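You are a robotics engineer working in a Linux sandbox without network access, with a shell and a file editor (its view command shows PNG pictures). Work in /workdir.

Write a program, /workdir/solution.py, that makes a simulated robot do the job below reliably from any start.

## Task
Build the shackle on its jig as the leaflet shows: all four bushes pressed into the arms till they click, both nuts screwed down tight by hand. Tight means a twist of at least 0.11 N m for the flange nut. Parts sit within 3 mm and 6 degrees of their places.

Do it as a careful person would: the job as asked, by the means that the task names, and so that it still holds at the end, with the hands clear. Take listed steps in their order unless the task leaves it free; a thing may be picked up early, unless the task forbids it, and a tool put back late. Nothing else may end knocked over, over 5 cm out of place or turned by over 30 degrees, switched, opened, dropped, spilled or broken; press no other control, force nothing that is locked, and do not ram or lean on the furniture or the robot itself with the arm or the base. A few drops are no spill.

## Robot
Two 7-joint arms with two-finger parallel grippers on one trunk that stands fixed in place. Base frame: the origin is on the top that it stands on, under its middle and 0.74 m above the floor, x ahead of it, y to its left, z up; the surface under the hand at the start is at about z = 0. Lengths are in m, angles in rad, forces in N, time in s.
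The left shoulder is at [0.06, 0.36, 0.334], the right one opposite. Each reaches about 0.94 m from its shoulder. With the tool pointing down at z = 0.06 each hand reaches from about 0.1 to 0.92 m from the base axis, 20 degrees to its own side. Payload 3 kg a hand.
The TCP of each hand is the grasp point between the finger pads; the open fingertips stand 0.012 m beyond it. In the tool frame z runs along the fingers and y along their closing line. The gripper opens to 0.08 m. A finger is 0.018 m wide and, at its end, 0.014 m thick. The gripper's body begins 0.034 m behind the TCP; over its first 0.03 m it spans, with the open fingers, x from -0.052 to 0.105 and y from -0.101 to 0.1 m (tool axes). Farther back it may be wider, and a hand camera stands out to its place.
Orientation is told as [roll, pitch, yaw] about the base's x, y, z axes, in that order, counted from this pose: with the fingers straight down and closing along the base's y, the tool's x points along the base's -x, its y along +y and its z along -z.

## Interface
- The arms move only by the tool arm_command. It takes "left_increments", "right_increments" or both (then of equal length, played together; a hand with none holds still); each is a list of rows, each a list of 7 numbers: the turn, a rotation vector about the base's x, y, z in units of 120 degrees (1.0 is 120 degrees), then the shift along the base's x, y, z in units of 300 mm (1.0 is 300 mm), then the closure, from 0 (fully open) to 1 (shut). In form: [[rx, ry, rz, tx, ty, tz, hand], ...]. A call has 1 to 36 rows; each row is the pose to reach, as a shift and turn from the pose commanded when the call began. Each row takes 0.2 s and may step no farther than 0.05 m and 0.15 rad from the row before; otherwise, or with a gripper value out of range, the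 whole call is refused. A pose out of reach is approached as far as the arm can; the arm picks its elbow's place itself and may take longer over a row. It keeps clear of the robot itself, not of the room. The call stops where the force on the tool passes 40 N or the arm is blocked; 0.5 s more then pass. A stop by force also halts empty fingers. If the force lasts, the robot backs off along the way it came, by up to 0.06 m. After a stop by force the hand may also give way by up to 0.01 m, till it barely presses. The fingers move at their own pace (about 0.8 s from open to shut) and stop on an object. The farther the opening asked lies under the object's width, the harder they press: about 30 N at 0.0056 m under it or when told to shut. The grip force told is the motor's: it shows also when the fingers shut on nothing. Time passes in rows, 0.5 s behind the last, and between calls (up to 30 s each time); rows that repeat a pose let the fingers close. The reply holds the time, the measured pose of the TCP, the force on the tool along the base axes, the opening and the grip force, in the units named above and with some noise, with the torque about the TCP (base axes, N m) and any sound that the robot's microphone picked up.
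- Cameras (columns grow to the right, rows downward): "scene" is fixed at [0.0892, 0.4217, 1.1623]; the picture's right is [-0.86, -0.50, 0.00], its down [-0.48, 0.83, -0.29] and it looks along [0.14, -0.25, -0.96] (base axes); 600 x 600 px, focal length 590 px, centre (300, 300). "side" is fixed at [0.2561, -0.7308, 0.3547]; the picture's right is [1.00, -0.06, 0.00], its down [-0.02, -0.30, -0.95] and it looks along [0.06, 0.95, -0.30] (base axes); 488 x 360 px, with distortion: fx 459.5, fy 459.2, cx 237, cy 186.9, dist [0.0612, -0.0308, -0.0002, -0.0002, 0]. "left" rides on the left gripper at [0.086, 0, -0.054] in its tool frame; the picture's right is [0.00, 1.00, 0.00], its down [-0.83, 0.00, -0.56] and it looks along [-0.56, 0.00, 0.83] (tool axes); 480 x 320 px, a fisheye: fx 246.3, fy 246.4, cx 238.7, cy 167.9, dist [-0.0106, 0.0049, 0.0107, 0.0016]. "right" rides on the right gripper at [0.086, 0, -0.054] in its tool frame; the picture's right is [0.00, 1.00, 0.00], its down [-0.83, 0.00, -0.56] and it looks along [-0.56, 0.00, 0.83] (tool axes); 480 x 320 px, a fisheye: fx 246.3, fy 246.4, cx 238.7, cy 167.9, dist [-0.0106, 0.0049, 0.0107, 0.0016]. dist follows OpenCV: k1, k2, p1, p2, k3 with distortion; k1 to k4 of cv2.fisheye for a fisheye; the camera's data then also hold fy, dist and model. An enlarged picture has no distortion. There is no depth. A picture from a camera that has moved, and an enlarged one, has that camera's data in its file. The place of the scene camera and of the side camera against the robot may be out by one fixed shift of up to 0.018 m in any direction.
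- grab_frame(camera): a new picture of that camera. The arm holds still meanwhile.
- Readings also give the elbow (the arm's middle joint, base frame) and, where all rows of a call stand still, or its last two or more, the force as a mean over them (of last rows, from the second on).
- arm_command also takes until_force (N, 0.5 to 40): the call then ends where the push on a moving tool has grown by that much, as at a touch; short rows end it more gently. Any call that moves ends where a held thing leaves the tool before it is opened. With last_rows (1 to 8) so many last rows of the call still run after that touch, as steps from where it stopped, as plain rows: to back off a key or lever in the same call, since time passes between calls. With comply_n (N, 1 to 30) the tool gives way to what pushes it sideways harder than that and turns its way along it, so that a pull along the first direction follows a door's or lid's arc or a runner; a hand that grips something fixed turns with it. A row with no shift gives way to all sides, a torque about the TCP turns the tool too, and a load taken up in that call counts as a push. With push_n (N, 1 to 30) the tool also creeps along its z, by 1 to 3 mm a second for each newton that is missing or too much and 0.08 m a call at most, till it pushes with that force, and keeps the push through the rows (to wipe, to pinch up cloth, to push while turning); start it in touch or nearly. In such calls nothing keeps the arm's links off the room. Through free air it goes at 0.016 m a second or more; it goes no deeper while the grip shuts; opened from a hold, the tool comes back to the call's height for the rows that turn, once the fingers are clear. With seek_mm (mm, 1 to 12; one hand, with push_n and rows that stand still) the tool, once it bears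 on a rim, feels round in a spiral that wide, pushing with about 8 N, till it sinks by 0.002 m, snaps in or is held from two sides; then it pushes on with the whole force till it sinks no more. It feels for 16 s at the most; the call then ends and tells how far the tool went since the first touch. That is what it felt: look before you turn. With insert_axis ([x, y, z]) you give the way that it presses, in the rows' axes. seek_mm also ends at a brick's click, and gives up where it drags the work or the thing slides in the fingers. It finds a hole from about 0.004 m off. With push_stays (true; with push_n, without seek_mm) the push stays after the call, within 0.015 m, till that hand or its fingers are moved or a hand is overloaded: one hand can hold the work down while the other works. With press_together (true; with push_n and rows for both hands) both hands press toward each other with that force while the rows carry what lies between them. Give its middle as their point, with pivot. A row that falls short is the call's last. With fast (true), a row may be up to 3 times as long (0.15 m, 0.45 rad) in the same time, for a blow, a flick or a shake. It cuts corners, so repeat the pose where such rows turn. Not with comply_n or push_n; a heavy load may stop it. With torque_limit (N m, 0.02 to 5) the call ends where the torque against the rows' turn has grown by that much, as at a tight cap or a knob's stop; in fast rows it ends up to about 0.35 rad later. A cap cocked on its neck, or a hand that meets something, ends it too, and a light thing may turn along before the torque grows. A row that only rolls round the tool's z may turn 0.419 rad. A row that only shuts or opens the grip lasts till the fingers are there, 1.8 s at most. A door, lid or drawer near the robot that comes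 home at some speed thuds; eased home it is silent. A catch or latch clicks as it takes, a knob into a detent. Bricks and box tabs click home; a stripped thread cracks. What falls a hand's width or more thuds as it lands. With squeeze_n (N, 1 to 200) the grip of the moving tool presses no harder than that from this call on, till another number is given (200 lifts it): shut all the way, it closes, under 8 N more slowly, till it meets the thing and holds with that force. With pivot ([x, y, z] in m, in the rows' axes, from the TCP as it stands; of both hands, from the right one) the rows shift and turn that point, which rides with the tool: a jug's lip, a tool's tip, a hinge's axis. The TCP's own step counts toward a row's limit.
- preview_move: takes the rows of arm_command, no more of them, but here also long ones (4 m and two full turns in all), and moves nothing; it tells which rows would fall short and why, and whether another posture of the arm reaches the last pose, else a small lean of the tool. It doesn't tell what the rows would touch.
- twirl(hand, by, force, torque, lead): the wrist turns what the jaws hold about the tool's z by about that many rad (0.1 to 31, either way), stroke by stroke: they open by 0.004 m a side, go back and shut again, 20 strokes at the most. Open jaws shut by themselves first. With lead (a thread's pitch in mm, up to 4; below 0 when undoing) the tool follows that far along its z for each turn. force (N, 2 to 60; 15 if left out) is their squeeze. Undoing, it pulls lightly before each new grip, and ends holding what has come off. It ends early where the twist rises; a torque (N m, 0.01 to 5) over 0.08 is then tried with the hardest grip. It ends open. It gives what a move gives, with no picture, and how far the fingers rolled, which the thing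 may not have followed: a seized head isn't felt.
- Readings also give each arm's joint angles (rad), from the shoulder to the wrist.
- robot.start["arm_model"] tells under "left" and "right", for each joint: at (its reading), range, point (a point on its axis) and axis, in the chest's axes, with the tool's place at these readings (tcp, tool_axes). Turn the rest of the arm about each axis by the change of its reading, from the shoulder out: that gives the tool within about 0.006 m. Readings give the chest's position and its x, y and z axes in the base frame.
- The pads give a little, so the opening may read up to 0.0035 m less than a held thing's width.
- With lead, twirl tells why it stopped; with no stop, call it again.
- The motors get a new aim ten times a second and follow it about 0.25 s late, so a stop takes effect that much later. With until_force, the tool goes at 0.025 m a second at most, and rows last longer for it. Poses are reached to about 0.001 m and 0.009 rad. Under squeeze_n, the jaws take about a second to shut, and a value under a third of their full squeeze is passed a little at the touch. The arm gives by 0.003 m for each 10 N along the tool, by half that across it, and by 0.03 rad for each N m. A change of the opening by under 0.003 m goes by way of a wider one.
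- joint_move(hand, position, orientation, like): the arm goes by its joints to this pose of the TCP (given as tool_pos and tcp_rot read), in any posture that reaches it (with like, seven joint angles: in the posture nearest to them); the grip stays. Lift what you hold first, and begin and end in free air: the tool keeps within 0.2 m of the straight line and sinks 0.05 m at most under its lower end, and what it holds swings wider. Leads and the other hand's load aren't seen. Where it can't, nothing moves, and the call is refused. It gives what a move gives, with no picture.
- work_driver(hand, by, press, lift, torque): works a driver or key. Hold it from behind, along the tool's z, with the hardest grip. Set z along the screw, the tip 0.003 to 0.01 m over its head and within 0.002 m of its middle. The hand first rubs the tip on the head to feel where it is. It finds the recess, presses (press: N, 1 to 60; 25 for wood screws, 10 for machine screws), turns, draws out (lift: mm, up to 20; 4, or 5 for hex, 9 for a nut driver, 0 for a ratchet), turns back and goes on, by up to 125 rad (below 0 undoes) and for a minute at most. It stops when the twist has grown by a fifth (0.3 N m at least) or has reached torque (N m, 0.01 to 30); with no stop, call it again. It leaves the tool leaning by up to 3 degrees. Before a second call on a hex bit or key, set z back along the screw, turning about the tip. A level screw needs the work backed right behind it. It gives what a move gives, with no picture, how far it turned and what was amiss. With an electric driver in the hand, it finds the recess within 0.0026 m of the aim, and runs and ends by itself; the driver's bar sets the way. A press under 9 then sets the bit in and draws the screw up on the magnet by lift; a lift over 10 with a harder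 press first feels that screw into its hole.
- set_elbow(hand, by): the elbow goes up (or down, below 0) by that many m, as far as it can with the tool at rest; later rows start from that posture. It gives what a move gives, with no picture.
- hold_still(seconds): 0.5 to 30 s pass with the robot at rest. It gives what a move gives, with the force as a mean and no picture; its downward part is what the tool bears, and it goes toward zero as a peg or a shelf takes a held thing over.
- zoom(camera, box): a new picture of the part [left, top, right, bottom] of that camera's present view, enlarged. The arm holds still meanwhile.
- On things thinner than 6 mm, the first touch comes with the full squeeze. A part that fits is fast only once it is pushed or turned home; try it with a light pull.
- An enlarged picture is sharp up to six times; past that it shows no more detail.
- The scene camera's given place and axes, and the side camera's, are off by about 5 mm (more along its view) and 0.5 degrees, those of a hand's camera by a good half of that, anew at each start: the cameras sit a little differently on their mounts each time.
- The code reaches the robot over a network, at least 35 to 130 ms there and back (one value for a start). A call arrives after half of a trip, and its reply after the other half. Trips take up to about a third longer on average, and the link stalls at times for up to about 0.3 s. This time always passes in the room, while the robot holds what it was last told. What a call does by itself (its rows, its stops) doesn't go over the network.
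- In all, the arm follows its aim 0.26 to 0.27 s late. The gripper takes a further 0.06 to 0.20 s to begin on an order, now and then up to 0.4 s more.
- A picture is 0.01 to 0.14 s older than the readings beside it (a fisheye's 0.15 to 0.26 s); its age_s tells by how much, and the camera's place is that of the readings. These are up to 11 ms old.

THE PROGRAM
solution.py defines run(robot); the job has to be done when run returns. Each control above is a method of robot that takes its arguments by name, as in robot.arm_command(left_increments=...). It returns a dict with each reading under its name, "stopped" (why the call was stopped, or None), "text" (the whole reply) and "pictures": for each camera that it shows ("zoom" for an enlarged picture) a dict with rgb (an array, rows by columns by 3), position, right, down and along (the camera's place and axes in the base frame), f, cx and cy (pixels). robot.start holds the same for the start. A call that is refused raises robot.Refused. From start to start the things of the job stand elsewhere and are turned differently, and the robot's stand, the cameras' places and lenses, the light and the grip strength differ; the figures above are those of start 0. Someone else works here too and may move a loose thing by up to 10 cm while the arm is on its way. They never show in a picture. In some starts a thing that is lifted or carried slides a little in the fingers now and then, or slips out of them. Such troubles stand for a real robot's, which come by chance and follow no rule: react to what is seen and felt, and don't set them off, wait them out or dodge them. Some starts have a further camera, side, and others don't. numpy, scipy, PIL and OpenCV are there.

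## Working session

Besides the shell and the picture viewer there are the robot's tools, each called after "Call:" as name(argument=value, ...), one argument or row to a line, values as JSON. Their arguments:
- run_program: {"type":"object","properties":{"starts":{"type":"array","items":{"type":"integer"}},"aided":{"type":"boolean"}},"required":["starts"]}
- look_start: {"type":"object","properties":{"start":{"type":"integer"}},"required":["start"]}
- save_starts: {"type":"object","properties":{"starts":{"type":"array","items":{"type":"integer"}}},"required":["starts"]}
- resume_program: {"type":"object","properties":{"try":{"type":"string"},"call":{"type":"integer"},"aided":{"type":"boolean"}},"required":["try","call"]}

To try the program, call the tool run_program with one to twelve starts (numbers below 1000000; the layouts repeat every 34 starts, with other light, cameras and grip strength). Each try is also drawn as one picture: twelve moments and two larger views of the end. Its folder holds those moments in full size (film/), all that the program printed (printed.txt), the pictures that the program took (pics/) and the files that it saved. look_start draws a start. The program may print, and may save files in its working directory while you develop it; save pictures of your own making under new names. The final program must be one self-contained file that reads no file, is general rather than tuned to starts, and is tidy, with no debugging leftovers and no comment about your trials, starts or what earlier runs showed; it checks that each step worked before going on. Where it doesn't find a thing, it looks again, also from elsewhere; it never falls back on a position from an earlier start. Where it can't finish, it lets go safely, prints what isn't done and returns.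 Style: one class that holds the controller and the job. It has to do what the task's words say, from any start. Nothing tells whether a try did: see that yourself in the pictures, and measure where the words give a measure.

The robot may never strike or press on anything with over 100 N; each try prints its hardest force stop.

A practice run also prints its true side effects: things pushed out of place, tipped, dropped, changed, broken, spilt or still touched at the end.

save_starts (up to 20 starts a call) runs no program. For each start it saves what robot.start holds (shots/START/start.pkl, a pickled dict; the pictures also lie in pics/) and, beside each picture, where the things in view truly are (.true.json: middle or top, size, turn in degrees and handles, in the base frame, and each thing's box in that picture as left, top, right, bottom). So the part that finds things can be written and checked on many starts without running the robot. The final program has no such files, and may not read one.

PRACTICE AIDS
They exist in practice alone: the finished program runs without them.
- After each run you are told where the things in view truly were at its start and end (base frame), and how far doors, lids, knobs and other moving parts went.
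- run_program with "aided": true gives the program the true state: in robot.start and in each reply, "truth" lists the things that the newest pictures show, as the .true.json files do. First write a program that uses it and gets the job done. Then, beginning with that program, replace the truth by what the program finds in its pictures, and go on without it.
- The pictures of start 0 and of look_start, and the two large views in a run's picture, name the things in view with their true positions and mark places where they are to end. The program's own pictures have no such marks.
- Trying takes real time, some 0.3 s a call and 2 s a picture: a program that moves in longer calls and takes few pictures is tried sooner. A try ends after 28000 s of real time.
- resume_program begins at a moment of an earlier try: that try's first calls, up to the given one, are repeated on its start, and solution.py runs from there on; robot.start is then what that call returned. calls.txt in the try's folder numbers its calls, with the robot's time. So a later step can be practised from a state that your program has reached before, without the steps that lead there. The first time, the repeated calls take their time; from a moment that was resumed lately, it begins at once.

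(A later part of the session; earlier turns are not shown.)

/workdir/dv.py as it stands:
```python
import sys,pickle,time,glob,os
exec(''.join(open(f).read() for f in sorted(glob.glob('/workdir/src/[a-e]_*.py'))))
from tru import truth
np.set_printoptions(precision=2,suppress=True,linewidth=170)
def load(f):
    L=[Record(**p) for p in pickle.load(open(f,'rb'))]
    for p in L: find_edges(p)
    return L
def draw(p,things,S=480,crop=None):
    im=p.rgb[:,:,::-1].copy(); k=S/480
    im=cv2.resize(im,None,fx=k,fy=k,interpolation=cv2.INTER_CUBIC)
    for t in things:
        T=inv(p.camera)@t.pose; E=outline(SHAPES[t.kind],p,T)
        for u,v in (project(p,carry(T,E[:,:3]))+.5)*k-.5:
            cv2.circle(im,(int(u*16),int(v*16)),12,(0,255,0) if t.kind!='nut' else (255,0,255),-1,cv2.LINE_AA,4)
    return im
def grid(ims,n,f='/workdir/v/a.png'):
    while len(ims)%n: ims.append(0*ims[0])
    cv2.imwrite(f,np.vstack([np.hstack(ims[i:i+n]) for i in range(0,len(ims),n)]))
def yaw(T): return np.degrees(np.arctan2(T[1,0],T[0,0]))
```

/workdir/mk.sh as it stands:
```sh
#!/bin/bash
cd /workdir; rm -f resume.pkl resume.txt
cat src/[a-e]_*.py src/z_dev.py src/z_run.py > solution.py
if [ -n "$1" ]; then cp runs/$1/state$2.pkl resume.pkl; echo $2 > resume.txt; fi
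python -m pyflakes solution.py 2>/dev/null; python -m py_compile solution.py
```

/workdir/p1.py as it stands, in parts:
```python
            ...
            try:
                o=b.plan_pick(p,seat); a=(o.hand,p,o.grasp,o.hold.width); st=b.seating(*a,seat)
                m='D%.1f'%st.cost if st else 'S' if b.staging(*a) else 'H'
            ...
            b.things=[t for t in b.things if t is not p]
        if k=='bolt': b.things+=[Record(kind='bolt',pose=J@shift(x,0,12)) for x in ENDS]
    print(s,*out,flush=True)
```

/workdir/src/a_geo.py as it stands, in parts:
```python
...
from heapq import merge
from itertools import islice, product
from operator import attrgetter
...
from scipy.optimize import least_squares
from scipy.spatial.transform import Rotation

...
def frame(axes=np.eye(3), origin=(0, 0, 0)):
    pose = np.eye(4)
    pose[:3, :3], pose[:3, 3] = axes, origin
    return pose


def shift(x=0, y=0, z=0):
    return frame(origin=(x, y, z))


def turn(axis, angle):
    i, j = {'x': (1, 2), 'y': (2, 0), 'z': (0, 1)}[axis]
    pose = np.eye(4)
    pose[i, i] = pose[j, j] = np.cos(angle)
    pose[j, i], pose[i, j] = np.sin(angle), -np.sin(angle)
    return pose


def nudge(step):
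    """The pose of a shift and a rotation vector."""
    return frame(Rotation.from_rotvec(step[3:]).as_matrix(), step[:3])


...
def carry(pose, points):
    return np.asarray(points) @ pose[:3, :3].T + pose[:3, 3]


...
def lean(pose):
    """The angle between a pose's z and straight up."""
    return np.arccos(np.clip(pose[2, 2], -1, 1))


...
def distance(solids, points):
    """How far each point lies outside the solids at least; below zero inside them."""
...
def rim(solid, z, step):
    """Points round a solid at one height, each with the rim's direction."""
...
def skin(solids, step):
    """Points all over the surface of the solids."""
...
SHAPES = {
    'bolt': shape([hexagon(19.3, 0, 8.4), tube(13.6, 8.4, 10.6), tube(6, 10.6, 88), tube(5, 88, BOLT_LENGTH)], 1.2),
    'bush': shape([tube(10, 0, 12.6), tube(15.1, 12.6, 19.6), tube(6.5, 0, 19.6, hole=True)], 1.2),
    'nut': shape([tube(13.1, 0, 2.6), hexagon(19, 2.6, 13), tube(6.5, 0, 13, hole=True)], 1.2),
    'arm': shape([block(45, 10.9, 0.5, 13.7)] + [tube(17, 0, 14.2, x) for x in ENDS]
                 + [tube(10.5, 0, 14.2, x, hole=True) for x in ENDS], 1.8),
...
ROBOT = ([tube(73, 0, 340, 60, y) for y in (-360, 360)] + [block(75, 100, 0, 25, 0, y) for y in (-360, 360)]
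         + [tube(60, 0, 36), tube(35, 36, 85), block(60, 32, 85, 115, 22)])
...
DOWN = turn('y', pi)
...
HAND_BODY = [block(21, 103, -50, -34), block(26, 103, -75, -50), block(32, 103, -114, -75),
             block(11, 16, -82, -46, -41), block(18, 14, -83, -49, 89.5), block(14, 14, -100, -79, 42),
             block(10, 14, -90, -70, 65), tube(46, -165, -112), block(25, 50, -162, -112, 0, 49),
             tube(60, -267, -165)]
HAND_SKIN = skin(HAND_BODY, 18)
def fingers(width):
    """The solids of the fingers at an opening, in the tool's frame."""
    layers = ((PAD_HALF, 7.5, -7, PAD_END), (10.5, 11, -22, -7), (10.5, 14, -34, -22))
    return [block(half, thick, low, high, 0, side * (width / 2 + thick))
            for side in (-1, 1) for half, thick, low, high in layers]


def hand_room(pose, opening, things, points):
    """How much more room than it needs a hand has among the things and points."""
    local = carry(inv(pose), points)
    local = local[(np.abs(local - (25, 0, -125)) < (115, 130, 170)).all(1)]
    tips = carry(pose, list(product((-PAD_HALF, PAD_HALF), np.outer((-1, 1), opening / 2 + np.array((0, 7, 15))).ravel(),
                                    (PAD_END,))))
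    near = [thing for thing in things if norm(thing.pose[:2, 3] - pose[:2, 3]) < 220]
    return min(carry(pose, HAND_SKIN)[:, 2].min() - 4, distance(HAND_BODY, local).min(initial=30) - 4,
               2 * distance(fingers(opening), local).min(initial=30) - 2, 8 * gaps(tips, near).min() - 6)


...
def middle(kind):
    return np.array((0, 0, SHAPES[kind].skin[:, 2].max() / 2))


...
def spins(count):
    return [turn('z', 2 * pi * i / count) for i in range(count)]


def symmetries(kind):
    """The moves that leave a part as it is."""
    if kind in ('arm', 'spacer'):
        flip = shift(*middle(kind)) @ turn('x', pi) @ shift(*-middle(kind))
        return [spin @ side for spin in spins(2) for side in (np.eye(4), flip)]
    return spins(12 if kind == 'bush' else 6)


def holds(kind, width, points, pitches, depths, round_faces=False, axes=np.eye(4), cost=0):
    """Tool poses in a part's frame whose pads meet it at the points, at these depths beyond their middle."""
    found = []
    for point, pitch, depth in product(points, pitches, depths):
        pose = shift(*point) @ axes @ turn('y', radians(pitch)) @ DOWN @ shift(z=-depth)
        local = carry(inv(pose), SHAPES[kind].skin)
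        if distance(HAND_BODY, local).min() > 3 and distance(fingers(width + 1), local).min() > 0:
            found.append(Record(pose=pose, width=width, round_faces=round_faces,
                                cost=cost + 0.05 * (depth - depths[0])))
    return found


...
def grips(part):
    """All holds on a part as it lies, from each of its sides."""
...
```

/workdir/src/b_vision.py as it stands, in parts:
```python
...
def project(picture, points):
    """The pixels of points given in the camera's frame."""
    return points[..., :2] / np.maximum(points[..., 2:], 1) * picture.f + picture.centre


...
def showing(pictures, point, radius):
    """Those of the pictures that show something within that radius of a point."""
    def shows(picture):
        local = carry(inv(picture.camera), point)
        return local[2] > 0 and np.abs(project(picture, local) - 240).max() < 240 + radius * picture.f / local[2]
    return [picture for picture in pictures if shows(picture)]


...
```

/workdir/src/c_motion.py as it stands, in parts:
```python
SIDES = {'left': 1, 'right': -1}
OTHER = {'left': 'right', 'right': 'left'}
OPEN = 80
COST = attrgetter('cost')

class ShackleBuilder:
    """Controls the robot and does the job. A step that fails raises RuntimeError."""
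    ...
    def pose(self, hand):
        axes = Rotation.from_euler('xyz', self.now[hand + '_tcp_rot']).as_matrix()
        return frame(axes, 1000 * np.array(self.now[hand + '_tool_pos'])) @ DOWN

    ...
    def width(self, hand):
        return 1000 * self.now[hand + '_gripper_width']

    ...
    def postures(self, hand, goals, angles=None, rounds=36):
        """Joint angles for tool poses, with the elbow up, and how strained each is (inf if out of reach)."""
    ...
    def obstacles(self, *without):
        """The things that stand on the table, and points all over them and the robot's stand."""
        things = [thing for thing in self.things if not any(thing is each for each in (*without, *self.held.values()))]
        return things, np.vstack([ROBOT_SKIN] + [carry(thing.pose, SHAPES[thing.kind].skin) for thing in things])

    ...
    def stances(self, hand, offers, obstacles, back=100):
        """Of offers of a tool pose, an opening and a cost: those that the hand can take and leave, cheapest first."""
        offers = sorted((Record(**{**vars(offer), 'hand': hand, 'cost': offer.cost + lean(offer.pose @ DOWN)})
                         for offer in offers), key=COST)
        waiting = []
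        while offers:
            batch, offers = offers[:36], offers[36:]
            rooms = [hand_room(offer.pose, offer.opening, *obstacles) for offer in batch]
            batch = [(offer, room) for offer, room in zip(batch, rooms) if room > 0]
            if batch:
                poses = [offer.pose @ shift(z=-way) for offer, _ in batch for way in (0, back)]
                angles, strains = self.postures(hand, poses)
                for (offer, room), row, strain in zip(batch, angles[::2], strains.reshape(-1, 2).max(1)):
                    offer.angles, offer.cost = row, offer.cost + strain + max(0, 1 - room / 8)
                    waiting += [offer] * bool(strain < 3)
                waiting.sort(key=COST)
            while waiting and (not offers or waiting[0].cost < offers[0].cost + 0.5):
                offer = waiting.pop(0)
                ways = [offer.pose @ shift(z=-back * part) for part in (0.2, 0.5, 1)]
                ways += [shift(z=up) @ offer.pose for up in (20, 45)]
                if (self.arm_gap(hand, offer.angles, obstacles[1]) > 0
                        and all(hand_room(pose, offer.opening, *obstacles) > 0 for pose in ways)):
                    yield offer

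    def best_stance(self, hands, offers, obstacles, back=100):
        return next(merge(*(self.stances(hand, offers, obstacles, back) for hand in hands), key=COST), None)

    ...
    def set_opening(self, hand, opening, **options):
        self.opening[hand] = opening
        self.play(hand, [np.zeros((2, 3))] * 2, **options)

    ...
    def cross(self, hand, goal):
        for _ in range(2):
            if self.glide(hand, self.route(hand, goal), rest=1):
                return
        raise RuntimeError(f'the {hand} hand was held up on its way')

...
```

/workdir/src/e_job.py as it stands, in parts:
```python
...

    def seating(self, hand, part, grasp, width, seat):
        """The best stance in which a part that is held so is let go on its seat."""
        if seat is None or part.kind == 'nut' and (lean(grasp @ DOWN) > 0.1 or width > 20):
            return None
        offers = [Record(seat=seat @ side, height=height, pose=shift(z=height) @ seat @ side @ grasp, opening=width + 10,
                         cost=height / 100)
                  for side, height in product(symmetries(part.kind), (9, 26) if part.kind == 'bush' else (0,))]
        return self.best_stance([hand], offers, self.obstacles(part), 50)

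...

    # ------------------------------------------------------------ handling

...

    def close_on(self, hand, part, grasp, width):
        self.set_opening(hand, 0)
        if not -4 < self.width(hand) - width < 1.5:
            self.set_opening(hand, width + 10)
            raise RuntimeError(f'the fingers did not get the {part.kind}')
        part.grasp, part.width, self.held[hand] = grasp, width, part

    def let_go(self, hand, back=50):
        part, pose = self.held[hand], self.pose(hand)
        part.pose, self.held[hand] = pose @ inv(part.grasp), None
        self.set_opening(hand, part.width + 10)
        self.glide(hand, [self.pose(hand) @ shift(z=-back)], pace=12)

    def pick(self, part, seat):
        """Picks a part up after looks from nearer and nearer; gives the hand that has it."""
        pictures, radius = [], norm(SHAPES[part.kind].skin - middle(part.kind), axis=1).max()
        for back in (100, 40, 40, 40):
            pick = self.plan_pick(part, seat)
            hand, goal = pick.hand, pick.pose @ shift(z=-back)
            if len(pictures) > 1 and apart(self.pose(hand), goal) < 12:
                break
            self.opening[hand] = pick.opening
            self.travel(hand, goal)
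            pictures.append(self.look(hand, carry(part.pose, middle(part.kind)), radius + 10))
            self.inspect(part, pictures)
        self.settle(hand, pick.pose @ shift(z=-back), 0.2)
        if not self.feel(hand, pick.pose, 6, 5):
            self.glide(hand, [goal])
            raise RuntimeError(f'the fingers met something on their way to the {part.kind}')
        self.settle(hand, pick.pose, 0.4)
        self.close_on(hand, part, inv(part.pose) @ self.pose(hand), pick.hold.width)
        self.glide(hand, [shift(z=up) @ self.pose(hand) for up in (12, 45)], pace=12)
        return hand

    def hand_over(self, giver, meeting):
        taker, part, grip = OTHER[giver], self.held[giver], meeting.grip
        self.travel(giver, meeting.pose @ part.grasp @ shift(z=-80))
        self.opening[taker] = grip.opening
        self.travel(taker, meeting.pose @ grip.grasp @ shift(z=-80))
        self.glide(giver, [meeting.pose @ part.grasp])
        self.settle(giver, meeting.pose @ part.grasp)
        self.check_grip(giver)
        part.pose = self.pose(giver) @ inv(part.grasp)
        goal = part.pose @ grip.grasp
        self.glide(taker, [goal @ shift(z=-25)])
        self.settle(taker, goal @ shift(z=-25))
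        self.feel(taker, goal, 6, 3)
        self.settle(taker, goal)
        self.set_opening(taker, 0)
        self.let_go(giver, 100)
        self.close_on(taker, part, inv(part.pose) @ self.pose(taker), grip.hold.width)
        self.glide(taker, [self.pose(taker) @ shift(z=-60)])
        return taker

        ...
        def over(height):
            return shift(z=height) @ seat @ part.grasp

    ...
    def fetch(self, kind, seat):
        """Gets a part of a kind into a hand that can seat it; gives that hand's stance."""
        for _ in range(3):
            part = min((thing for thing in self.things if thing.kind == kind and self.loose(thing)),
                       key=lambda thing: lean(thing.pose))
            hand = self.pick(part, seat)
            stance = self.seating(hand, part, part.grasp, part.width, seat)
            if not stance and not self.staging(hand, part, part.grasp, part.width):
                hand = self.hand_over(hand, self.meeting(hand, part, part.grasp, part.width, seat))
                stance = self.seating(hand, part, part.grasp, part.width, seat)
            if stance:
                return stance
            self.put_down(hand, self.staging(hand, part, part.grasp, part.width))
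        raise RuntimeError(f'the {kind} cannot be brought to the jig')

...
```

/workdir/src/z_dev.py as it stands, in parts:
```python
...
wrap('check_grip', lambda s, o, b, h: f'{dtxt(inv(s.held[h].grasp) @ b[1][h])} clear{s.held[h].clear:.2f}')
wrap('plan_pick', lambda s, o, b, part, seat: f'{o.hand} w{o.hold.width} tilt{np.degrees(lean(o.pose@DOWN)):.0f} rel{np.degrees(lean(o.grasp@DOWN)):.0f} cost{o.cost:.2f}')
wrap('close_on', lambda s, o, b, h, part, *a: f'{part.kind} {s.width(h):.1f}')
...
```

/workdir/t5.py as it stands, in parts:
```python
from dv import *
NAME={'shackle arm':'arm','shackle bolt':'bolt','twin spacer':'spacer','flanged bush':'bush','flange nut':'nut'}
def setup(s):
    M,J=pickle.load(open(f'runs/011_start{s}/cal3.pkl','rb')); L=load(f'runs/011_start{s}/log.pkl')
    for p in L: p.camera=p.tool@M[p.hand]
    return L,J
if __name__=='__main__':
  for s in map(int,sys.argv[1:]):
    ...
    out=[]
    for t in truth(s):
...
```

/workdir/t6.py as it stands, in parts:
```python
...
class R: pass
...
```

```bash
cd /workdir && sed -i 's/block(14, 14, -100, -79, 42),/block(16, 14, -100, -77, 44),/; s/block(10, 14, -90, -70, 65)/block(8, 14, -90, -70, 68)/' src/a_geo.py && cat > p2.py <<'E'
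from t6 import *
def why(s,c):
    b=ShackleBuilder(r); b.things=pickle.load(open(f'runs/011_start{s}/things.pkl','rb')); b.jig=b.things[0].pose
    p=min(b.things[4:],key=lambda t:norm(t.pose[:2,3]-c)); b.things=[t for t in b.things if t.kind!='bolt' or t is p or p.kind=='bolt']
    ob=b.obstacles(p); print(s,p.kind,p.pose[:3,3],p.pose[:3,2]); R={}
    for g in grips(p):
        T=p.pose@g.grasp
        if T[2,2]>-.45: continue
        room=hand_room(T,g.opening,*ob); st=[b.postures(h,[T,T@shift(z=-100)])[1].max() for h in SIDES] if room>-3 else [9,9]
        k=(g.hold.width,round(np.degrees(np.arctan2(-g.hold.pose[0,2]-g.hold.pose[1,2],-g.hold.pose[2,2]))))
        R.setdefault(k,[]).append((min(room,0)-min(9,min(st))*.1,room,min(st),np.degrees(lean(T@DOWN))))
    print('  ',*[f'{k}:{np.array(max(v)[1:]).round(1)}' for k,v in R.items()])
for s,c in ((34,(97,9)),(7,(360,499)),(7,(246,359)),(27,(357,-508)),(6,(347,274)),(19,(198,345)),(23,(220,-97)),(25,(187,-263))): why(s,c)
E
python p2.py
```

```text
34 nut [96.91  8.71  9.5 ] [-0.79  0.02  0.62]
   (19, 0):[-53.6   9.   51.8] (19, 20):[-22.2   9.   35.4] (19, -20):[-22.2   9.   35.4] (19, 43):[-21.2   9.   23.4] (19, -43):[-21.2   9.   23.4] (26.2, 0):[-28.8   9.   51.8] (26.2, 20):[-23.1   9.   31.8] (26.2, -20):[-23.1   9.   31.8] (26.2, 43):[-37.3   9.    8.8] (26.2, -43):[-37.3   9.    8.8] (26.2, 115):[-15.4   9.   63.2] (26.2, -115):[-63.6   9.   63.2] (26.2, 90):[-11.8   9.   38.2] (26.2, -90):[-17.    9.   38.2]
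7 bolt [359.55 498.62  16.26] [ 0.02  1.   -0.09]
   (12, 43):[-43.3   9.   53.2] (12, -43):[-22.1   9.   53.2] (12, -58):[-14.1   9.   38.8]
7 nut [245.86 358.55   9.47] [-0.68 -0.04  0.74]
   (19, 0):[-29.5   9.   42.6] (19, 20):[-29.6   9.   60.2] (19, -20):[-39.4   9.   27.6] (19, 43):[-4.9  9.  18.5] (19, -43):[ 8.4  0.1 22. ] (26.2, 0):[-31.    9.   42.6] (26.2, 20):[-24.6   9.   62.6] (26.2, -20):[-40.4   9.   22.6] (26.2, 43):[-35.4   9.    0.7] (26.2, -43):[-35.4   9.    0.7] (26.2, 90):[-13.5   9.   47.4] (26.2, -90):[-33.5   9.   47.4]
27 spacer [ 356.87 -508.23   12.37] [ 0.14  0.99 -0.03]
   (12, -90):[ 2.6  0.1 20.3]
6 bolt [346.94 273.75  15.83] [ 0.04  1.   -0.09]
   (12, 43):[-43.3   9.   53. ] (12, -43):[-24.6   9.   53. ] (12, -58):[-16.5   9.   38.6]
19 bush [197.84 345.04  14.09] [-0.88 -0.47  0.05]
   (30.2, 43):[-31.6   9.   44.4] (30.2, -43):[-31.6   9.   44.4] (30.2, 137):[-11.9   9.   50. ] (30.2, -137):[-34.3   9.   50. ] (30.2, 115):[-2.   0.3 28.3] (30.2, -115):[-4.2  9.  28.3] (30.2, 90):[-6.5  9.   6.1] (30.2, -90):[-5.7  9.   6.1] (20, 137):[-19.6   9.   50. ] (20, -137):[-35.   9.  50.]
23 bolt [220.36 -97.37  14.35] [-0.98 -0.19 -0.07]
   (12, 43):[-41.2   9.   51.3] (12, -43):[-12.7   9.   51.3] (12, -58):[-13.5   9.   36.4]
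25 nut [ 186.67 -262.86   13.  ] [ 0.  0. -1.]
   (26.2, 180):[2.1 0.  0. ] (26.2, 160):[ 1.7  0.1 20. ] (26.2, -160):[ 1.7  0.1 20. ] (26.2, 137):[-23.2   9.   43. ] (26.2, -137):[ 0.5  0.2 43. ]
```

```bash
cd /workdir && python - <<'E'
s=open('src/a_geo.py').read()
a=s.index("def holds(kind")
s=s[:a]+'''def holds(kind, width, point, axes=np.eye(4), round_faces=False, cost=0, depths=(7, 9, 10.5), asides=(0, -5, 5)):
    """Tool poses in a part's frame, pitched all round, whose pads meet the part at a point.

    The point lies at one of the depths beyond the pads' middle and at one of the asides from it.
    """
    found = []
    for pitch, depth, aside in product(range(-180, 180, 10), depths, asides):
        pose = shift(*point) @ axes @ turn('y', radians(pitch)) @ DOWN @ shift(aside, 0, -depth)
        local = carry(inv(pose), SHAPES[kind].skin)
        if distance(fingers(width + 1), local).min() > 0.3 and distance(HAND_BODY, local).min() > 3:
            found.append(Record(pose=pose, width=width, round_faces=round_faces,
                                cost=cost + 0.12 * abs(aside) + 0.04 * (depth - depths[0]) ** 2))
    return found


def bar_holds(kind, width, thickness, depths):
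    """Holds on a bar: from above near its middle or farther out, and across its thickness."""
    level = middle(kind)[2]
    return [hold for side in (-1, 1) for hold in
            holds(kind, width, (9 * side, 0, level), depths=depths, asides=(0,))
            + holds(kind, width, (28 * side, 0, level), cost=0.4, depths=depths, asides=(0,))
            + holds(kind, thickness, (28 * side, 0, level), turn('x', pi / 2), cost=0.4, depths=(5,), asides=(0,))
            if (hold.pose[2, 2] if hold.width == width else -hold.pose[1, 2]) < -0.5]


HOLDS = {
    'bolt': [hold for height, cost in ((62, 0), (48, 0.2), (72, 0.4))
             for hold in holds('bolt', 12, (0, 0, height), round_faces=True, cost=cost, depths=(3, 7, 10), asides=(0,))],
    'bush': (holds('bush', 30.2, (0, 0, 16.1), round_faces=True)
             + holds('bush', 20, (0, 0, 5.5), round_faces=True, cost=0.1)),
    'nut': (holds('nut', 19, (0, 0, 9), turn('z', pi / 2))
            + holds('nut', 26.2, (0, 0, 1.3), round_faces=True, cost=0.8, depths=(5, 8, 10))),
    'arm': bar_holds('arm', 21.8, 13.2, (7, 10)),
    'spacer': bar_holds('spacer', 8.4, 12, (5, 8)),
}


def grips(kind, pose):
    """All holds on a part at a pose, from each of its sides; those of one family differ by a symmetry alone."""
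    x, y, _ = pose[2 if abs(pose[2, 2]) < 0.99 else 0, :3]
    flats = symmetries(kind)
    rounds = [turn('z', np.arctan2(y, x)) @ spin for spin in spins(12)]
    return [Record(grasp=side @ hold.pose, width=hold.width, cost=hold.cost,
                   family=(number, i % (12 // len(flats)) * hold.round_faces))
            for number, hold in enumerate(HOLDS[kind]) for i, side in enumerate(rounds if hold.round_faces else flats)]

'''
s=s.replace('''def hand_room(pose, opening, things, points):
    """How much more room than it needs a hand has among the things and points."""
    local = carry(inv(pose), points)
    local = local[(np.abs(local - (25, 0, -125)) < (115, 130, 170)).all(1)]
''','''def hand_room(pose, opening, things, points):
    """How much more room than it needs a hand has among the things and points."""
    floor = (HAND_SKIN @ pose[2, :3]).min() + pose[2, 3]
    if floor < 4:
        return floor - 4
    local = carry(inv(pose), points[points[:, 2] > min(floor, pose[2, 3] - 30) - 25])
    local = local[(np.abs(local - (25, 0, -125)) < (115, 130, 170)).all(1)].astype('f4')
''')
s=s.replace("min(carry(pose, HAND_SKIN)[:, 2].min() - 4, distance","min(floor - 4, distance")
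s=s.replace("norm(thing.pose[:2, 3] - pose[:2, 3]) < 220]","norm(thing.pose[:2, 3] - pose[:2, 3]) < 200 and pose[2, 3] < 150]")
open('src/a_geo.py','w').write(s)

s=open('src/c_motion.py').read()
s=s.replace("'cost': offer.cost + lean(offer.pose @ DOWN)})","'cost': offer.cost + np.arccos(-0.9999 * offer.pose[2, 2])})")
open('src/c_motion.py','w').write(s)

s=open('src/e_job.py').read()
a=s.index("    def seating("); b=s.index("    # ------------------------------------------------------------ handling")
s=s[:a]+'''    def seating(self, hand, part, grip, seat):
        """The best stance in which a part that is held so is let go on its seat."""
        if seat is None or part.kind == 'nut' and (grip.grasp[2, 2] > -0.99 or grip.width > 20):
            return None
        offers = [Record(seat=seat @ side, height=height, pose=shift(z=height) @ seat @ side @ grip.grasp,
                         opening=grip.width + SLACK, cost=height / 100)
                  for side, height in product(symmetries(part.kind), (9, 26) if part.kind == 'bush' else (0,))]
        return self.best_stance([hand], offers, self.obstacles(part), 50)

    def staging(self, hand, part, grip, seat=None):
        """The best stance in which a part that is held so is set upright on a free spot."""
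        things, points = self.obstacles(part)
        sides = [side for side in symmetries(part.kind) if (side @ grip.grasp)[2, 2] < -0.5]
        if not sides:
            return None
        spots = np.array(list(product(range(200, 500, 30), range(-450, 460, 30))))
        room = cKDTree(points[:, :2]).query(spots)[0] - np.abs(SHAPES[part.kind].skin[:, 0]).max()
        reach = np.min([norm(spots - (60, y), axis=1) for y in (-360, 360)], 0)
        costs = (np.maximum(0, 70 - room) / 30 + np.maximum(0, 330 - reach) / 50
                 + np.maximum(0, 170 - norm(spots - self.jig[:2, 3], axis=1)) / 20
                 + norm(spots - part.pose[:2, 3], axis=1) / 1000 + 100 * (room < 10))
        rests = [(0, sides[0])]
        if part.kind in ('bush', 'nut'):
            tipped = nudge(np.r_[0, 0, 0, 0.3 * np.cross(grip.grasp[:3, 2], (0, 0, -1)) / max(0.7, norm(grip.grasp[:2, 2]))])
            rests.append((1.5, shift(z=-carry(tipped, SHAPES[part.kind].skin)[:, 2].min()) @ tipped))
        seats = [(costs[i] + cost, shift(*spots[i]) @ spin @ rest)
                 for i, spin, (cost, rest) in product(np.argsort(costs)[:4], spins(8), rests)]
        offers = [Record(seat=seat, pose=seat @ grip.grasp, opening=grip.width + SLACK, cost=cost) for cost, seat in seats]
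        return self.best_stance([hand], offers, (things, points), 50)

    def meeting(self, giver, part, grip, seat=None):
        """Where, and with which grip, the other hand takes over a part that is held so."""
        grasp, obstacles = grip.grasp, self.obstacles(part)
        giving = carry(grasp, np.vstack([HAND_SKIN, skin(fingers(grip.width), 5), skin(fingers(grip.width + SLACK), 5)]))
        choices = [each for each in grips(part.kind, inv(grasp) @ turn('y', pi / 2))
                   if each.cost < 0.05 and abs(each.grasp[2, 2] + (part.kind in ('bush', 'nut', 'bolt')) * 0) > 0.999
                   and (each.grasp[2, 2] < 0 or part.kind in ('arm', 'spacer'))]
        for each in choices:
            local = carry(inv(each.grasp), giving)
            each.room = min(distance(HAND_BODY + fingers(each.width + slack), local + (0, 0, back)).min()
                            for slack, back in ((0, 0), (SLACK, 0), (SLACK, 15)))
        for taking in sorted((each for each in choices if each.room > 2.5), key=lambda each: -each.room)[:3]:
            across = grasp[:3, 2] - taking.grasp[:3, 2]
            aside = np.cross(across, grasp[:3, 1] + 0.1 * grasp[:3, 0])
            axes = np.c_[np.cross(across, aside), across, aside]
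            facing = frame(axes / norm(axes, axis=0), grasp[:3, 3])
            poses = [shift(*point) @ turn('z', pi * (giver == 'left')) @ turn('y', angle) @ inv(facing)
                     for point in ((420, 0, 280), (480, 0, 360)) for angle in radians(range(0, 360, 30))]
            costs = np.full((2, len(poses)), np.inf)
            for row, hand, held in zip(costs, (giver, OTHER[giver]), (grip, taking)):
                offers = [Record(index=i, pose=pose @ held.grasp, opening=OPEN, cost=0) for i, pose in enumerate(poses)]
                for stance in self.stances(hand, offers, obstacles, 80):
                    row[stance.index] = stance.cost
            if costs.sum(0).min() < np.inf:
                return Record(pose=poses[costs.sum(0).argmin()], grip=taking)
        return None

    def plan_pick(self, part, seat, known):
        """The best stance for picking a part up so that it can be seated, else staged, else handed over."""
        obstacles, ways = self.obstacles(part), grips(part.kind, part.pose)
        poses = part.pose @ np.array([grip.grasp for grip in ways])

        def picks(hand):
            here = self.pose(hand)
            moves = (norm(poses[:, :3, 3] - 70 * poses[:, :3, 2] - here[:3, 3], axis=1)
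                     + 70 * norm(poses[:, :3, :3] - here[:3, :3], axis=(1, 2)))
            offers = [Record(grip=grip, pose=pose, opening=grip.width + SLACK, cost=grip.cost + min(1, move / 200))
                      for grip, pose, move in zip(ways, poses, moves) if pose[2, 2] < -0.45]
            return self.stances(hand, offers, obstacles)

        sequels = (self.seating, self.staging, self.meeting)
        for sequel, stream in zip(sequels, tee(merge(*map(picks, SIDES), key=COST), 3)):
            tries = set()
            for pick in stream:
                key = sequel.__name__, pick.hand, pick.grip.family
                if key not in known:
                    known[key] = sequel(pick.hand, part, pick.grip, seat)
                if known[key]:
                    return pick
                tries.add(key)
                if len(tries) > 30:
                    break
        raise RuntimeError(f'no hand can get at the {part.kind}')

'''+s[b:]
s=s.replace('''    def close_on(self, hand, part, grasp, width):
        self.set_opening(hand, 0)
        if not -4 < self.width(hand) - width < 1.5:
            self.set_opening(hand, width + 10)
            raise RuntimeError(f'the fingers did not get the {part.kind}')
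        part.grasp, part.width, self.held[hand] = grasp, width, part
''','''    def close_on(self, hand, part, width):
        self.set_opening(hand, 0)
        if not -4 < self.width(hand) - width < 1.5:
            self.set_opening(hand, width + SLACK)
            raise RuntimeError(f'the fingers did not get the {part.kind}')
        part.grasp, part.width, self.held[hand] = inv(part.pose) @ self.pose(hand), width, part
''')
s=s.replace("part.width + 10","part.width + SLACK")
s=s.replace("pictures, radius = [], norm","pictures, known, radius = [], {}, norm")
s=s.replace("self.plan_pick(part, seat)","self.plan_pick(part, seat, known)")
s=s.replace("self.close_on(hand, part, inv(part.pose) @ self.pose(hand), pick.hold.width)","self.close_on(hand, part, pick.grip.width)")
s=s.replace("self.close_on(taker, part, inv(part.pose) @ self.pose(taker), grip.hold.width)","self.close_on(taker, part, grip.width)")
s=s.replace("self.opening[taker] = grip.opening","self.opening[taker] = grip.width + SLACK")
s=s.replace("part, part.grasp, part.width, seat)","part, part, seat)").replace("part, part.grasp, part.width)","part, part)")
s=s.replace('''if each.cost < 0.05 and abs(each.grasp[2, 2] + (part.kind in ('bush', 'nut', 'bolt')) * 0) > 0.999
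                   and (each.grasp[2, 2] < 0 or part.kind in ('arm', 'spacer'))]''','''if each.cost < 0.05 and HOLDS[part.kind][each.family[0]].pose[2, 2] < -0.999]''')
open('src/e_job.py','w').write(s)
s=open('src/a_geo.py').read()
s=s.replace("islice, product","islice, product, tee").replace("from scipy.spatial.transform","from scipy.spatial import cKDTree\nfrom scipy.spatial.transform")
open('src/a_geo.py','w').write(s)
s=open('src/c_motion.py').read()
s=s.replace("OPEN = 80\n","OPEN, SLACK = 80, 10\n")
open('src/c_motion.py','w').write(s)
s=open('src/z_dev.py').read()
s=s.replace("lambda s, o, b, part, seat: f'{o.hand} w{o.hold.width} tilt{np.degrees(lean(o.pose@DOWN)):.0f} rel{np.degrees(lean(o.grasp@DOWN)):.0f}","lambda s, o, b, part, *a: f'{o.hand} w{o.grip.width} tilt{np.degrees(lean(o.pose@DOWN)):.0f} rel{np.degrees(lean(o.grip.grasp@DOWN)):.0f}")
open('src/z_dev.py','w').write(s)
s=open('p1.py').read()
s=s.replace("b.plan_pick(p,seat); a=(o.hand,p,o.grasp,o.hold.width)","b.plan_pick(p,seat,{}); a=(o.hand,p,o.grip)")
s=s.replace("if k=='bolt': b.things+=","if k=='bolt':\n            for t in b.things[4:]:\n                if norm(t.pose[:2,3]-J[:2,3])<100: t.pose=shift(150,0,0)@t.pose\n            b.things+=")
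open('p1.py','w').write(s)
E
python - <<'E'
import os; os.chdir('/workdir')
import time; t=time.time()
from dv import *
print(time.time()-t, {k:len(v) for k,v in HOLDS.items()})
E
(python p1.py 34 7 16 27 29 3 > /tmp/a.txt 2>&1 & python p1.py 35 6 11 19 23 25 > /tmp/b.txt 2>&1; wait; cat /tmp/a.txt /tmp/b.txt)
```

```text
2.2470991611480713 {'bolt': 218, 'bush': 411, 'nut': 397, 'arm': 71, 'spacer': 71}
34 bo0:l10/1.4D2.9(5) bo0:r0/1.0D0.0(1) ar0:l0/1.7D3.4(1) ar0:l0/1.5D3.4(0) bu0:l40/3.6D1.0(8) bu0:r10/1.4D1.3(2) bu0:l10/1.3D4.1(2) bu0:l10/1.3D4.1(2) spacer3@[243.  67.]:FAIL nu0:r0/1.0D0.0(1) nut52@[97.  9.]:FAIL
7 bo0:r0/1.0D0.0(1) bo95:l15/2.1D1.5(2) ar0:l0/1.5D1.1(1) ar0:l0/1.5D1.1(0) bu0:l10/1.4D1.6(2) bu0:l20/2.0D1.6(6) bu0:r0/1.2D1.1(1) bu0:l10/1.4D1.6(1) spacer2@[459. -75.]:FAIL nu0:r0/1.0D0.0(1) nu43:r22/2.2S(3)
16 bo0:r10/1.2D0.4(1) bo0:l0/1.1D0.0(1) ar0:r0/1.5D3.4(1) ar0:r0/1.5D3.4(1) bu0:r20/1.8D1.3(2) bu0:r10/1.4D1.5(2) bu0:r50/2.9D1.2(7) bu0:r10/1.5D1.5(8) sp2:r21/3.4D2.0(2) nu0:l0/1.4D0.0(1) nu44:l25/3.2S(4)
27 bo0:l0/1.0D0.0(1) bo0:r0/1.0D0.0(1) ar0:l0/1.5D0.7(1) ar0:r0/1.5D1.1(1) bu0:r0/1.2D1.1(1) bu0:l20/1.7D1.6(4) bu0:r30/1.8D1.5(7) bu0:r0/1.2D1.1(1) spacer91@[ 357. -508.]:FAIL nu0:r0/1.2D0.0(1) nu0:l0/1.0D0.0(2)
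29 bo0:r0/1.0D0.0(1) bo0:l10/1.3D0.5(1) ar0:r0/1.5D0.7(1) ar0:r0/1.5D0.7(1) bu0:l20/1.4D1.6(6) bu0:l10/1.3D1.6(2) bu0:l10/1.4D1.6(2) bu0:r10/1.4D1.3(2) spacer1@[354.  98.]:FAIL nu0:r0/1.2D0.0(2) nu46:r15/2.3S(2)
3 bo0:l0/1.0D0.0(1) bo0:r0/1.0D0.0(1) ar0:l0/1.7D0.7(0) ar0:r0/1.6D1.1(1) bu0:l20/1.4D1.6(1) bu0:r10/1.7D1.3(2) bu0:r0/1.9D1.1(5) bu64:r4/1.5D1.2(1) sp2:l12/1.8D1.1(1) nu0:l0/1.2D0.0(1) nu0:r0/1.0D0.0(1)
35 bo0:r0/1.0D0.0(1) bo0:r0/1.0D0.0(1) ar0:l0/1.5D0.9(1) ar0:r0/1.5D0.7(0) bu0:l10/1.3D1.5(2) bu0:r0/1.2D1.1(2) bu0:l10/1.4D1.5(2) bu0:l50/2.7D1.3(6) sp3:l3/1.1D1.0(0) nu0:r0/1.0D0.0(1) nu180:r20/2.5H(6)
6 bo0:l0/1.0D0.0(1) bo95:r5/2.3D2.4(1) ar0:l0/1.5D0.7(0) ar0:r0/1.5D1.1(0) bu0:r0/1.2D1.1(2) bu0:l10/1.4D1.3(1) bu180:r0/1.1H(9) bu180:r10/1.9H(10) spacer8@[ 538. -139.]:FAIL nu0:l0/1.2D0.0(2) nu0:r0/1.5D0.0(1)
11 bo0:r0/1.0D0.0(1) bo0:r10/1.2D0.2(1) ar0:l0/1.5D1.1(1) ar0:l0/1.5D1.1(1) bu0:l10/1.3D1.6(2) bu0:r10/1.4D1.3(1) bu0:l10/1.4D1.6(2) bu90:r20/1.5H(3) spacer7@[538. 115.]:FAIL nu0:r0/1.0D0.0(1) nu0:r0/1.2D0.0(2)
19 bo0:r0/1.0D0.0(0) bo0:l20/1.4D0.4(2) ar0:r0/1.5D0.7(1) ar0:r0/1.5D0.7(0) bu0:r0/1.2D1.1(2) bu0:l10/1.3D1.6(2) bu87:r23/2.5H(4) bu180:l0/1.1H(9) sp2:r2/1.1D0.7(0) nu0:r0/1.0D0.0(1) nu0:r0/1.0D0.0(1)
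23 bo0:l0/1.0D0.0(0) bo94:l4/2.7D2.1(1) ar0:r0/1.7D1.1(0) ar0:r0/1.5D1.1(1) bu0:l20/1.4D1.6(1) bu0:r0/1.2D1.1(1) bu0:l0/1.2D1.1(1) bu0:r0/1.2D1.1(2) sp7:l14/1.3D1.2(1) nu0:l0/1.0D0.0(2) nu0:r0/1.2D0.0(1)
25 bo0:r0/1.0D0.0(1) bo0:r0/1.0D0.0(1) ar0:l0/1.5D0.7(1) ar0:r0/1.5D1.1(1) bu0:l0/1.2D1.1(1) bu0:r0/1.2D1.1(2) bu0:r0/1.2D1.1(5) bu0:l20/1.7D1.3(2) sp2:l2/1.1D0.7(0) nu0:r0/1.2D0.0(1) nut180@[ 187. -263.]:FAIL
```

```bash
cd /workdir && cat > p2.py <<'E'
from t6 import *
def why(s,c):
    b=ShackleBuilder(r); b.things=pickle.load(open(f'runs/011_start{s}/things.pkl','rb')); b.jig=b.things[0].pose
    p=min(b.things[4:],key=lambda t:norm(t.pose[:2,3]-c)); b.things=b.things[:4]+[p]
    ob=b.obstacles(p); print(s,p.kind,p.pose[:3,3],p.pose[:3,2]); R=[]
    for g in grips(p.kind,p.pose):
        T=p.pose@g.grasp
        if T[2,2]<-.45: R.append((hand_room(T,g.width+10,*ob),g,T))
    R.sort(key=lambda e:-e[0]); print(sum(e[0]>0 for e in R))
    for room,g,T in R[:4]:
        st=[b.postures(h,[T,T@shift(z=-100)])[1].max() for h in SIDES]
        print('  ',round(room,1),g.width,round(g.cost,2),np.array(st),T[:3,2],g.grasp[:3,2],g.grasp[:3,3],[round(hand_room(T@shift(z=-k),g.width+10,*ob)) for k in (20,50,100)],[round(hand_room(shift(z=k)@T,g.width+10,*ob)) for k in (20,45)],[b.meeting(h,p,g) is not None for h in SIDES])
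for s,c in ((34,(97,9)),(27,(357,-508)),(25,(187,-263))): why(s,c)
E
python p2.py
```

```text
34 nut [96.91  8.71  9.5 ] [-0.79  0.02  0.62]
0
   -0.1 26.2 2.4 [1.02 0.19] [ 0.41 -0.26 -0.88] [ 0.43  0.25 -0.87] [-8.05 -4.71  7.46] [-19, -14, -16] [-17, -15] [False, False]
   -0.1 26.2 2.4 [0.2  0.59] [ 0.42  0.24 -0.88] [ 0.43 -0.25 -0.87] [-8.11  4.62  7.46] [-23, -14, -11] [-21, -16] [False, False]
   -0.1 26.2 2.4 [3.11 0.58] [ 0.41 -0.26 -0.88] [ 0.43  0.25 -0.87] [-8.05 -4.71  7.46] [-19, -14, -16] [-17, -15] [False, False]
   -0.1 26.2 2.4 [0.67 3.46] [ 0.42  0.24 -0.88] [ 0.43 -0.25 -0.87] [-8.11  4.62  7.46] [-23, -14, -11] [-21, -17] [False, False]
27 spacer [ 356.87 -508.23   12.37] [ 0.14  0.99 -0.03]
20
   19.7 12 0.4 [ inf 0.49] [-0.01 -0.02 -1.  ] [ 0. -1.  0.] [-28.   5.  11.] [22, 26, 26] [23, 26] [False, False]
   19.7 12 0.4 [ inf 0.32] [-0.01 -0.02 -1.  ] [-0. -1. -0.] [-28.   5.  11.] [22, 26, 26] [23, 26] [False, False]
   13.1 12 0.4 [inf inf] [ 0.16 -0.05 -0.99] [-0.17 -0.98  0.  ] [-27.13   4.92  11.  ] [22, 26, 26] [23, 26] [False, False]
   13.1 12 0.4 [ inf 2.17] [ 0.16 -0.05 -0.99] [-0.17 -0.98 -0.  ] [-27.13   4.92  11.  ] [22, 26, 26] [23, 26] [False, False]
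25 nut [ 186.67 -262.86   13.  ] [ 0.  0. -1.]
215
   16.7 26.2 1.8 [ inf 1.28] [ 0.   -0.64 -0.77] [ 0.42 -0.49  0.77] [-4.2   4.86 -6.36] [23, 26, 26] [26, 25] [False, False]
   16.7 26.2 2.4 [1.51 1.61] [ 0.   -0.64 -0.77] [ 0.42 -0.49  0.77] [-1.7   1.96 -9.57] [26, 26, 26] [21, 20] [True, True]
   15.3 26.2 2.4 [1.17  inf] [ 0.   -0.34 -0.94] [ 0.22 -0.26  0.94] [-5.31  6.14 -6.39] [22, 26, 26] [16, 16] [False, False]
   15.3 26.2 2.4 [0.15  inf] [ 0.   -0.34 -0.94] [ 0.22 -0.26  0.94] [-5.31  6.14 -6.39] [22, 26, 26] [16, 16] [False, False]
```

```bash
cd /workdir && cat > p3.py <<'E'
from t6 import *
L,J=setup(34); ims=[]
for p in showing(L,(60,0,20),0)[:3]:
    im=cv2.resize(p.rgb[:,:,::-1],None,fx=1,fy=1).copy(); T=inv(p.camera)
    for so in ROBOT[4:]:
        for z in (so.low,so.high):
            for u,v in project(p,carry(T,rim(so,z,4)[:,:3])): cv2.circle(im,(int(u),int(v)),1,(0,255,0),-1)
    ims.append(im)
grid(ims,3)
E
python p3.py
```

```text
(no output)
```

View /workdir/v/a.png

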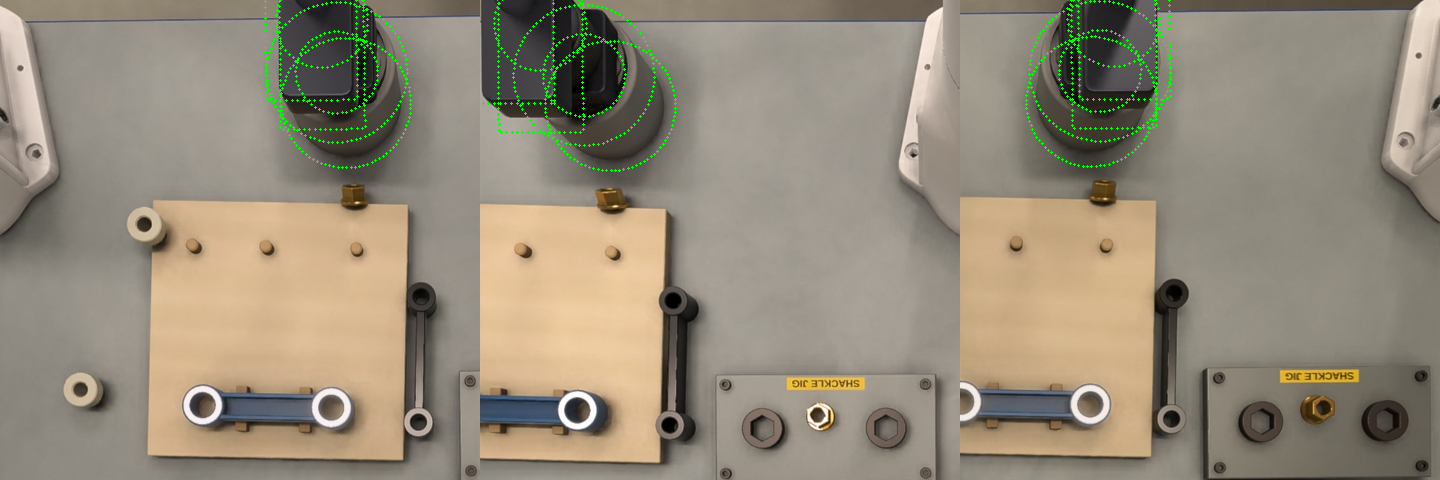

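```bash
cd /workdir && python - <<'E'
s=open('src/a_geo.py').read()
s=s.replace('''    x, y, _ = pose[2 if abs(pose[2, 2]) < 0.99 else 0, :3]
''','''    x, y = pose[2, :2] if abs(pose[2, 2]) < 0.99 else (1, 0)
''')
s=s.replace('''def bar_holds(kind, width, thickness, depths):
    """Holds on a bar: from above near its middle or farther out, and across its thickness."""''','''def bar_holds(kind, width, depths):
    """Holds on a link: on its bar, near the middle or farther out, and on the two faces of an eye."""''')
s=s.replace("holds(kind, thickness, (28 * side, 0, level), turn('x', pi / 2), cost=0.4, depths=(5,), asides=(0,))","holds(kind, 2 * level, (59 * side, 0, level), turn('x', pi / 2), cost=0.4, depths=(3,), asides=(0,))")
s=s.replace("21.8, 13.2, (7, 10)","21.8, (7, 10)").replace("8.4, 12, (5, 8)","8.4, (5, 8)")
open('src/a_geo.py','w').write(s)
s=open('src/e_job.py').read()
s=s.replace("each.room > 2.5","each.room > 1.5").replace("grips(part.kind, inv(grasp) @ turn('y', pi / 2))","grips(part.kind, turn('y', pi / 2) @ inv(grasp) if part.kind == 'bush' else np.eye(4))")
s=s.replace("grips(part.kind, turn('y', pi / 2) @ inv(grasp) if part.kind == 'bush' else np.eye(4))","grips(part.kind, np.eye(4))")
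a=s.index("            tries = set()"); b=s.index("        raise RuntimeError(f'no hand can get")
s=s[:a]+'''            tries, best, least = set(), None, np.inf
            for pick in stream:
                key = sequel.__name__, pick.hand, pick.grip.family
                tries.add(key)
                if pick.cost > least - 1.3 or len(tries) > 30:
                    break
                if key not in known:
                    known[key] = sequel(pick.hand, part, pick.grip, seat)
                if known[key] and pick.cost + known[key].cost < least:
                    best, least = pick, pick.cost + known[key].cost
            if best:
                return best
'''+s[b:]
s=s.replace("return Record(pose=poses[costs.sum(0).argmin()], grip=taking)","return Record(pose=poses[costs.sum(0).argmin()], grip=taking, cost=0)")
open('src/e_job.py','w').write(s)
E
python p1.py 27 25 16 | cut -c1-400; ./mk.sh
```

```text
27 bo0:l0/1.0D0.0(1) bo0:r0/1.0D0.0(0) ar0:l0/1.5D0.7(0) ar0:r0/1.5D1.1(0) bu0:r0/1.2D1.1(1) bu0:l20/1.8D1.3(3) bu0:r30/1.8D1.5(4) bu0:r0/1.2D1.1(1) sp91:r1/1.8H(0) nu0:r0/1.2D0.0(0) nu0:l0/1.0D0.0(1)
25 bo0:r0/1.0D0.0(0) bo0:r0/1.0D0.0(0) ar0:l0/1.5D0.7(1) ar0:r0/1.5D1.1(0) bu0:l0/1.2D1.1(1) bu0:r0/1.2D1.1(1) bu0:r0/1.2D1.1(4) bu0:l20/1.7D1.3(2) sp2:l2/1.1D0.7(0) nu0:r0/1.2D0.0(0) nu180:l0/2.6H(5)
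16 bo0:r10/1.2D0.4(1) bo0:l0/1.1D0.0(0) ar0:l0/1.5D0.7(0) ar0:r0/1.5D3.4(1) bu0:r20/1.8D1.3(1) bu0:r10/1.4D1.5(1) bu0:r50/2.9D1.2(5) bu0:r10/1.5D1.5(4) sp2:r21/3.4D2.0(1) nu0:l0/1.4D0.0(0) nu44:l22/3.3S(2)
```

Call:
run_program(
  starts=[8,28],
  aided=true,
)

```text
start 8: the program ran to its end; ended at 182 s after 124 calls; force stops 0; side effects: none; picture: runs/012_start8/film.png
truly, at the start (base frame, m): shackle arm middle [0.352, 0.507, 0.027], turned -80.0 degrees; shackle arm middle [0.442, -0.03, 0.027], turned -87.0 degrees; shackle bolt middle [0.192, 0.238, 0.046], turned -108.0 degrees; shackle bolt middle [0.156, 0.123, 0.046], turned -14.0 degrees; twin spacer middle [0.397, 0.172, 0.011], turned 87.0 degrees; flanged bush middle [0.202, 0.582, 0.022], turned -59.0 degrees; flanged bush middle [0.187, 0.504, 0.022], turned -89.0 degrees; flanged bush middle [0.171, -0.057, 0.01], turned -107.0 degrees; flanged bush middle [0.308, -0.146, 0.022], turned 60.0 degrees; flange nut middle [0.38, 0.317, 0.007], turned 49.0 degrees; flange nut middle [0.221, 0.036, 0.007], turned -19.0 degrees; leaflet middle [0.625, 0.235, 0.133], turned -87.0 degrees; bolt kit board middle [0.281, 0.494, 0.01], turned -80.0 degrees; spacer kit board middle [0.37, -0.033, 0.01], turned -87.0 degrees
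truly, at the end (base frame, m): shackle arm middle [0.352, 0.507, 0.027], turned -80.0 degrees; shackle arm middle [0.442, -0.03, 0.027], turned -87.0 degrees; shackle bolt middle [0.192, 0.238, 0.046], turned -108.0 degrees; shackle bolt middle [0.243, 0.168, 0.017], turned -63.0 degrees; twin spacer middle [0.397, 0.172, 0.011], turned 87.0 degrees; flanged bush middle [0.202, 0.582, 0.022], turned -59.0 degrees; flanged bush middle [0.187, 0.504, 0.022], turned -89.0 degrees; flanged bush middle [0.171, -0.057, 0.01], turned -107.0 degrees; flanged bush middle [0.308, -0.146, 0.022], turned 60.0 degrees; flange nut middle [0.38, 0.317, 0.007], turned 49.0 degrees; flange nut middle [0.221, 0.036, 0.007], turned -19.0 degrees; spacer kit board middle [0.37, -0.033, 0.01], turned -87.0 degrees; leaflet middle [0.625, 0.235, 0.133], turned -87.0 degrees; bolt kit board middle [0.281, 0.494, 0.01], turned -80.0 degrees
182.4 27

start 28: the program ran to its end; ended at 181 s after 124 calls; force stops 0; side effects: none; picture: runs/012_start28/film.png
truly, at the start (base frame, m): shackle arm middle [0.425, 0.3, 0.027], turned -90.0 degrees; shackle arm middle [0.435, -0.211, 0.027], turned -86.0 degrees; shackle bolt middle [0.161, 0.162, 0.046], turned 86.0 degrees; shackle bolt middle [0.364, 0.17, 0.046], turned -41.0 degrees; twin spacer middle [0.458, 0.022, 0.011], turned 80.0 degrees; flanged bush middle [0.269, 0.472, 0.01], turned 156.0 degrees; flanged bush middle [0.299, 0.281, 0.022], turned -40.0 degrees; flanged bush middle [0.264, -0.17, 0.022], turned -155.0 degrees; flanged bush middle [0.289, -0.321, 0.022], turned -176.0 degrees; flange nut middle [0.328, 0.232, 0.019], turned -102.0 degrees; flange nut middle [0.16, -0.114, 0.007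], turned -85.0 degrees; leaflet middle [0.637, -0.018, 0.133], turned -89.0 degrees; spacer kit board middle [0.363, -0.216, 0.01], turned -86.0 degrees; bolt kit board middle [0.353, 0.301, 0.01], turned -90.0 degrees
truly, at the end (base frame, m): shackle arm middle [0.425, 0.3, 0.027], turned -90.0 degrees; shackle arm middle [0.435, -0.211, 0.027], turned -86.0 degrees; shackle bolt middle [0.3, -0.005, 0.064], turned 45.0 degrees; shackle bolt middle [0.364, 0.17, 0.046], turned -41.0 degrees; twin spacer middle [0.458, 0.022, 0.011], turned 80.0 degrees; flanged bush middle [0.269, 0.472, 0.01], turned 156.0 degrees; flanged bush middle [0.299, 0.281, 0.022], turned -40.0 degrees; flanged bush middle [0.264, -0.17, 0.022], turned -155.0 degrees; flanged bush middle [0.289, -0.321, 0.022], turned -176.0 degrees; flange nut middle [0.328, 0.232, 0.019], turned -102.0 degrees; flange nut middle [0.16, -0.114, 0.007], turned -85.0 degrees; spacer kit board middle [0.363, -0.216, 0.01], turned -86.0 degrees; leaflet middle [0.637, -0.018, 0.133], turned -89.0 degrees; bolt kit board middle [0.353, 0.301, 0.01], turned -90.0 degrees
180.6 27
```

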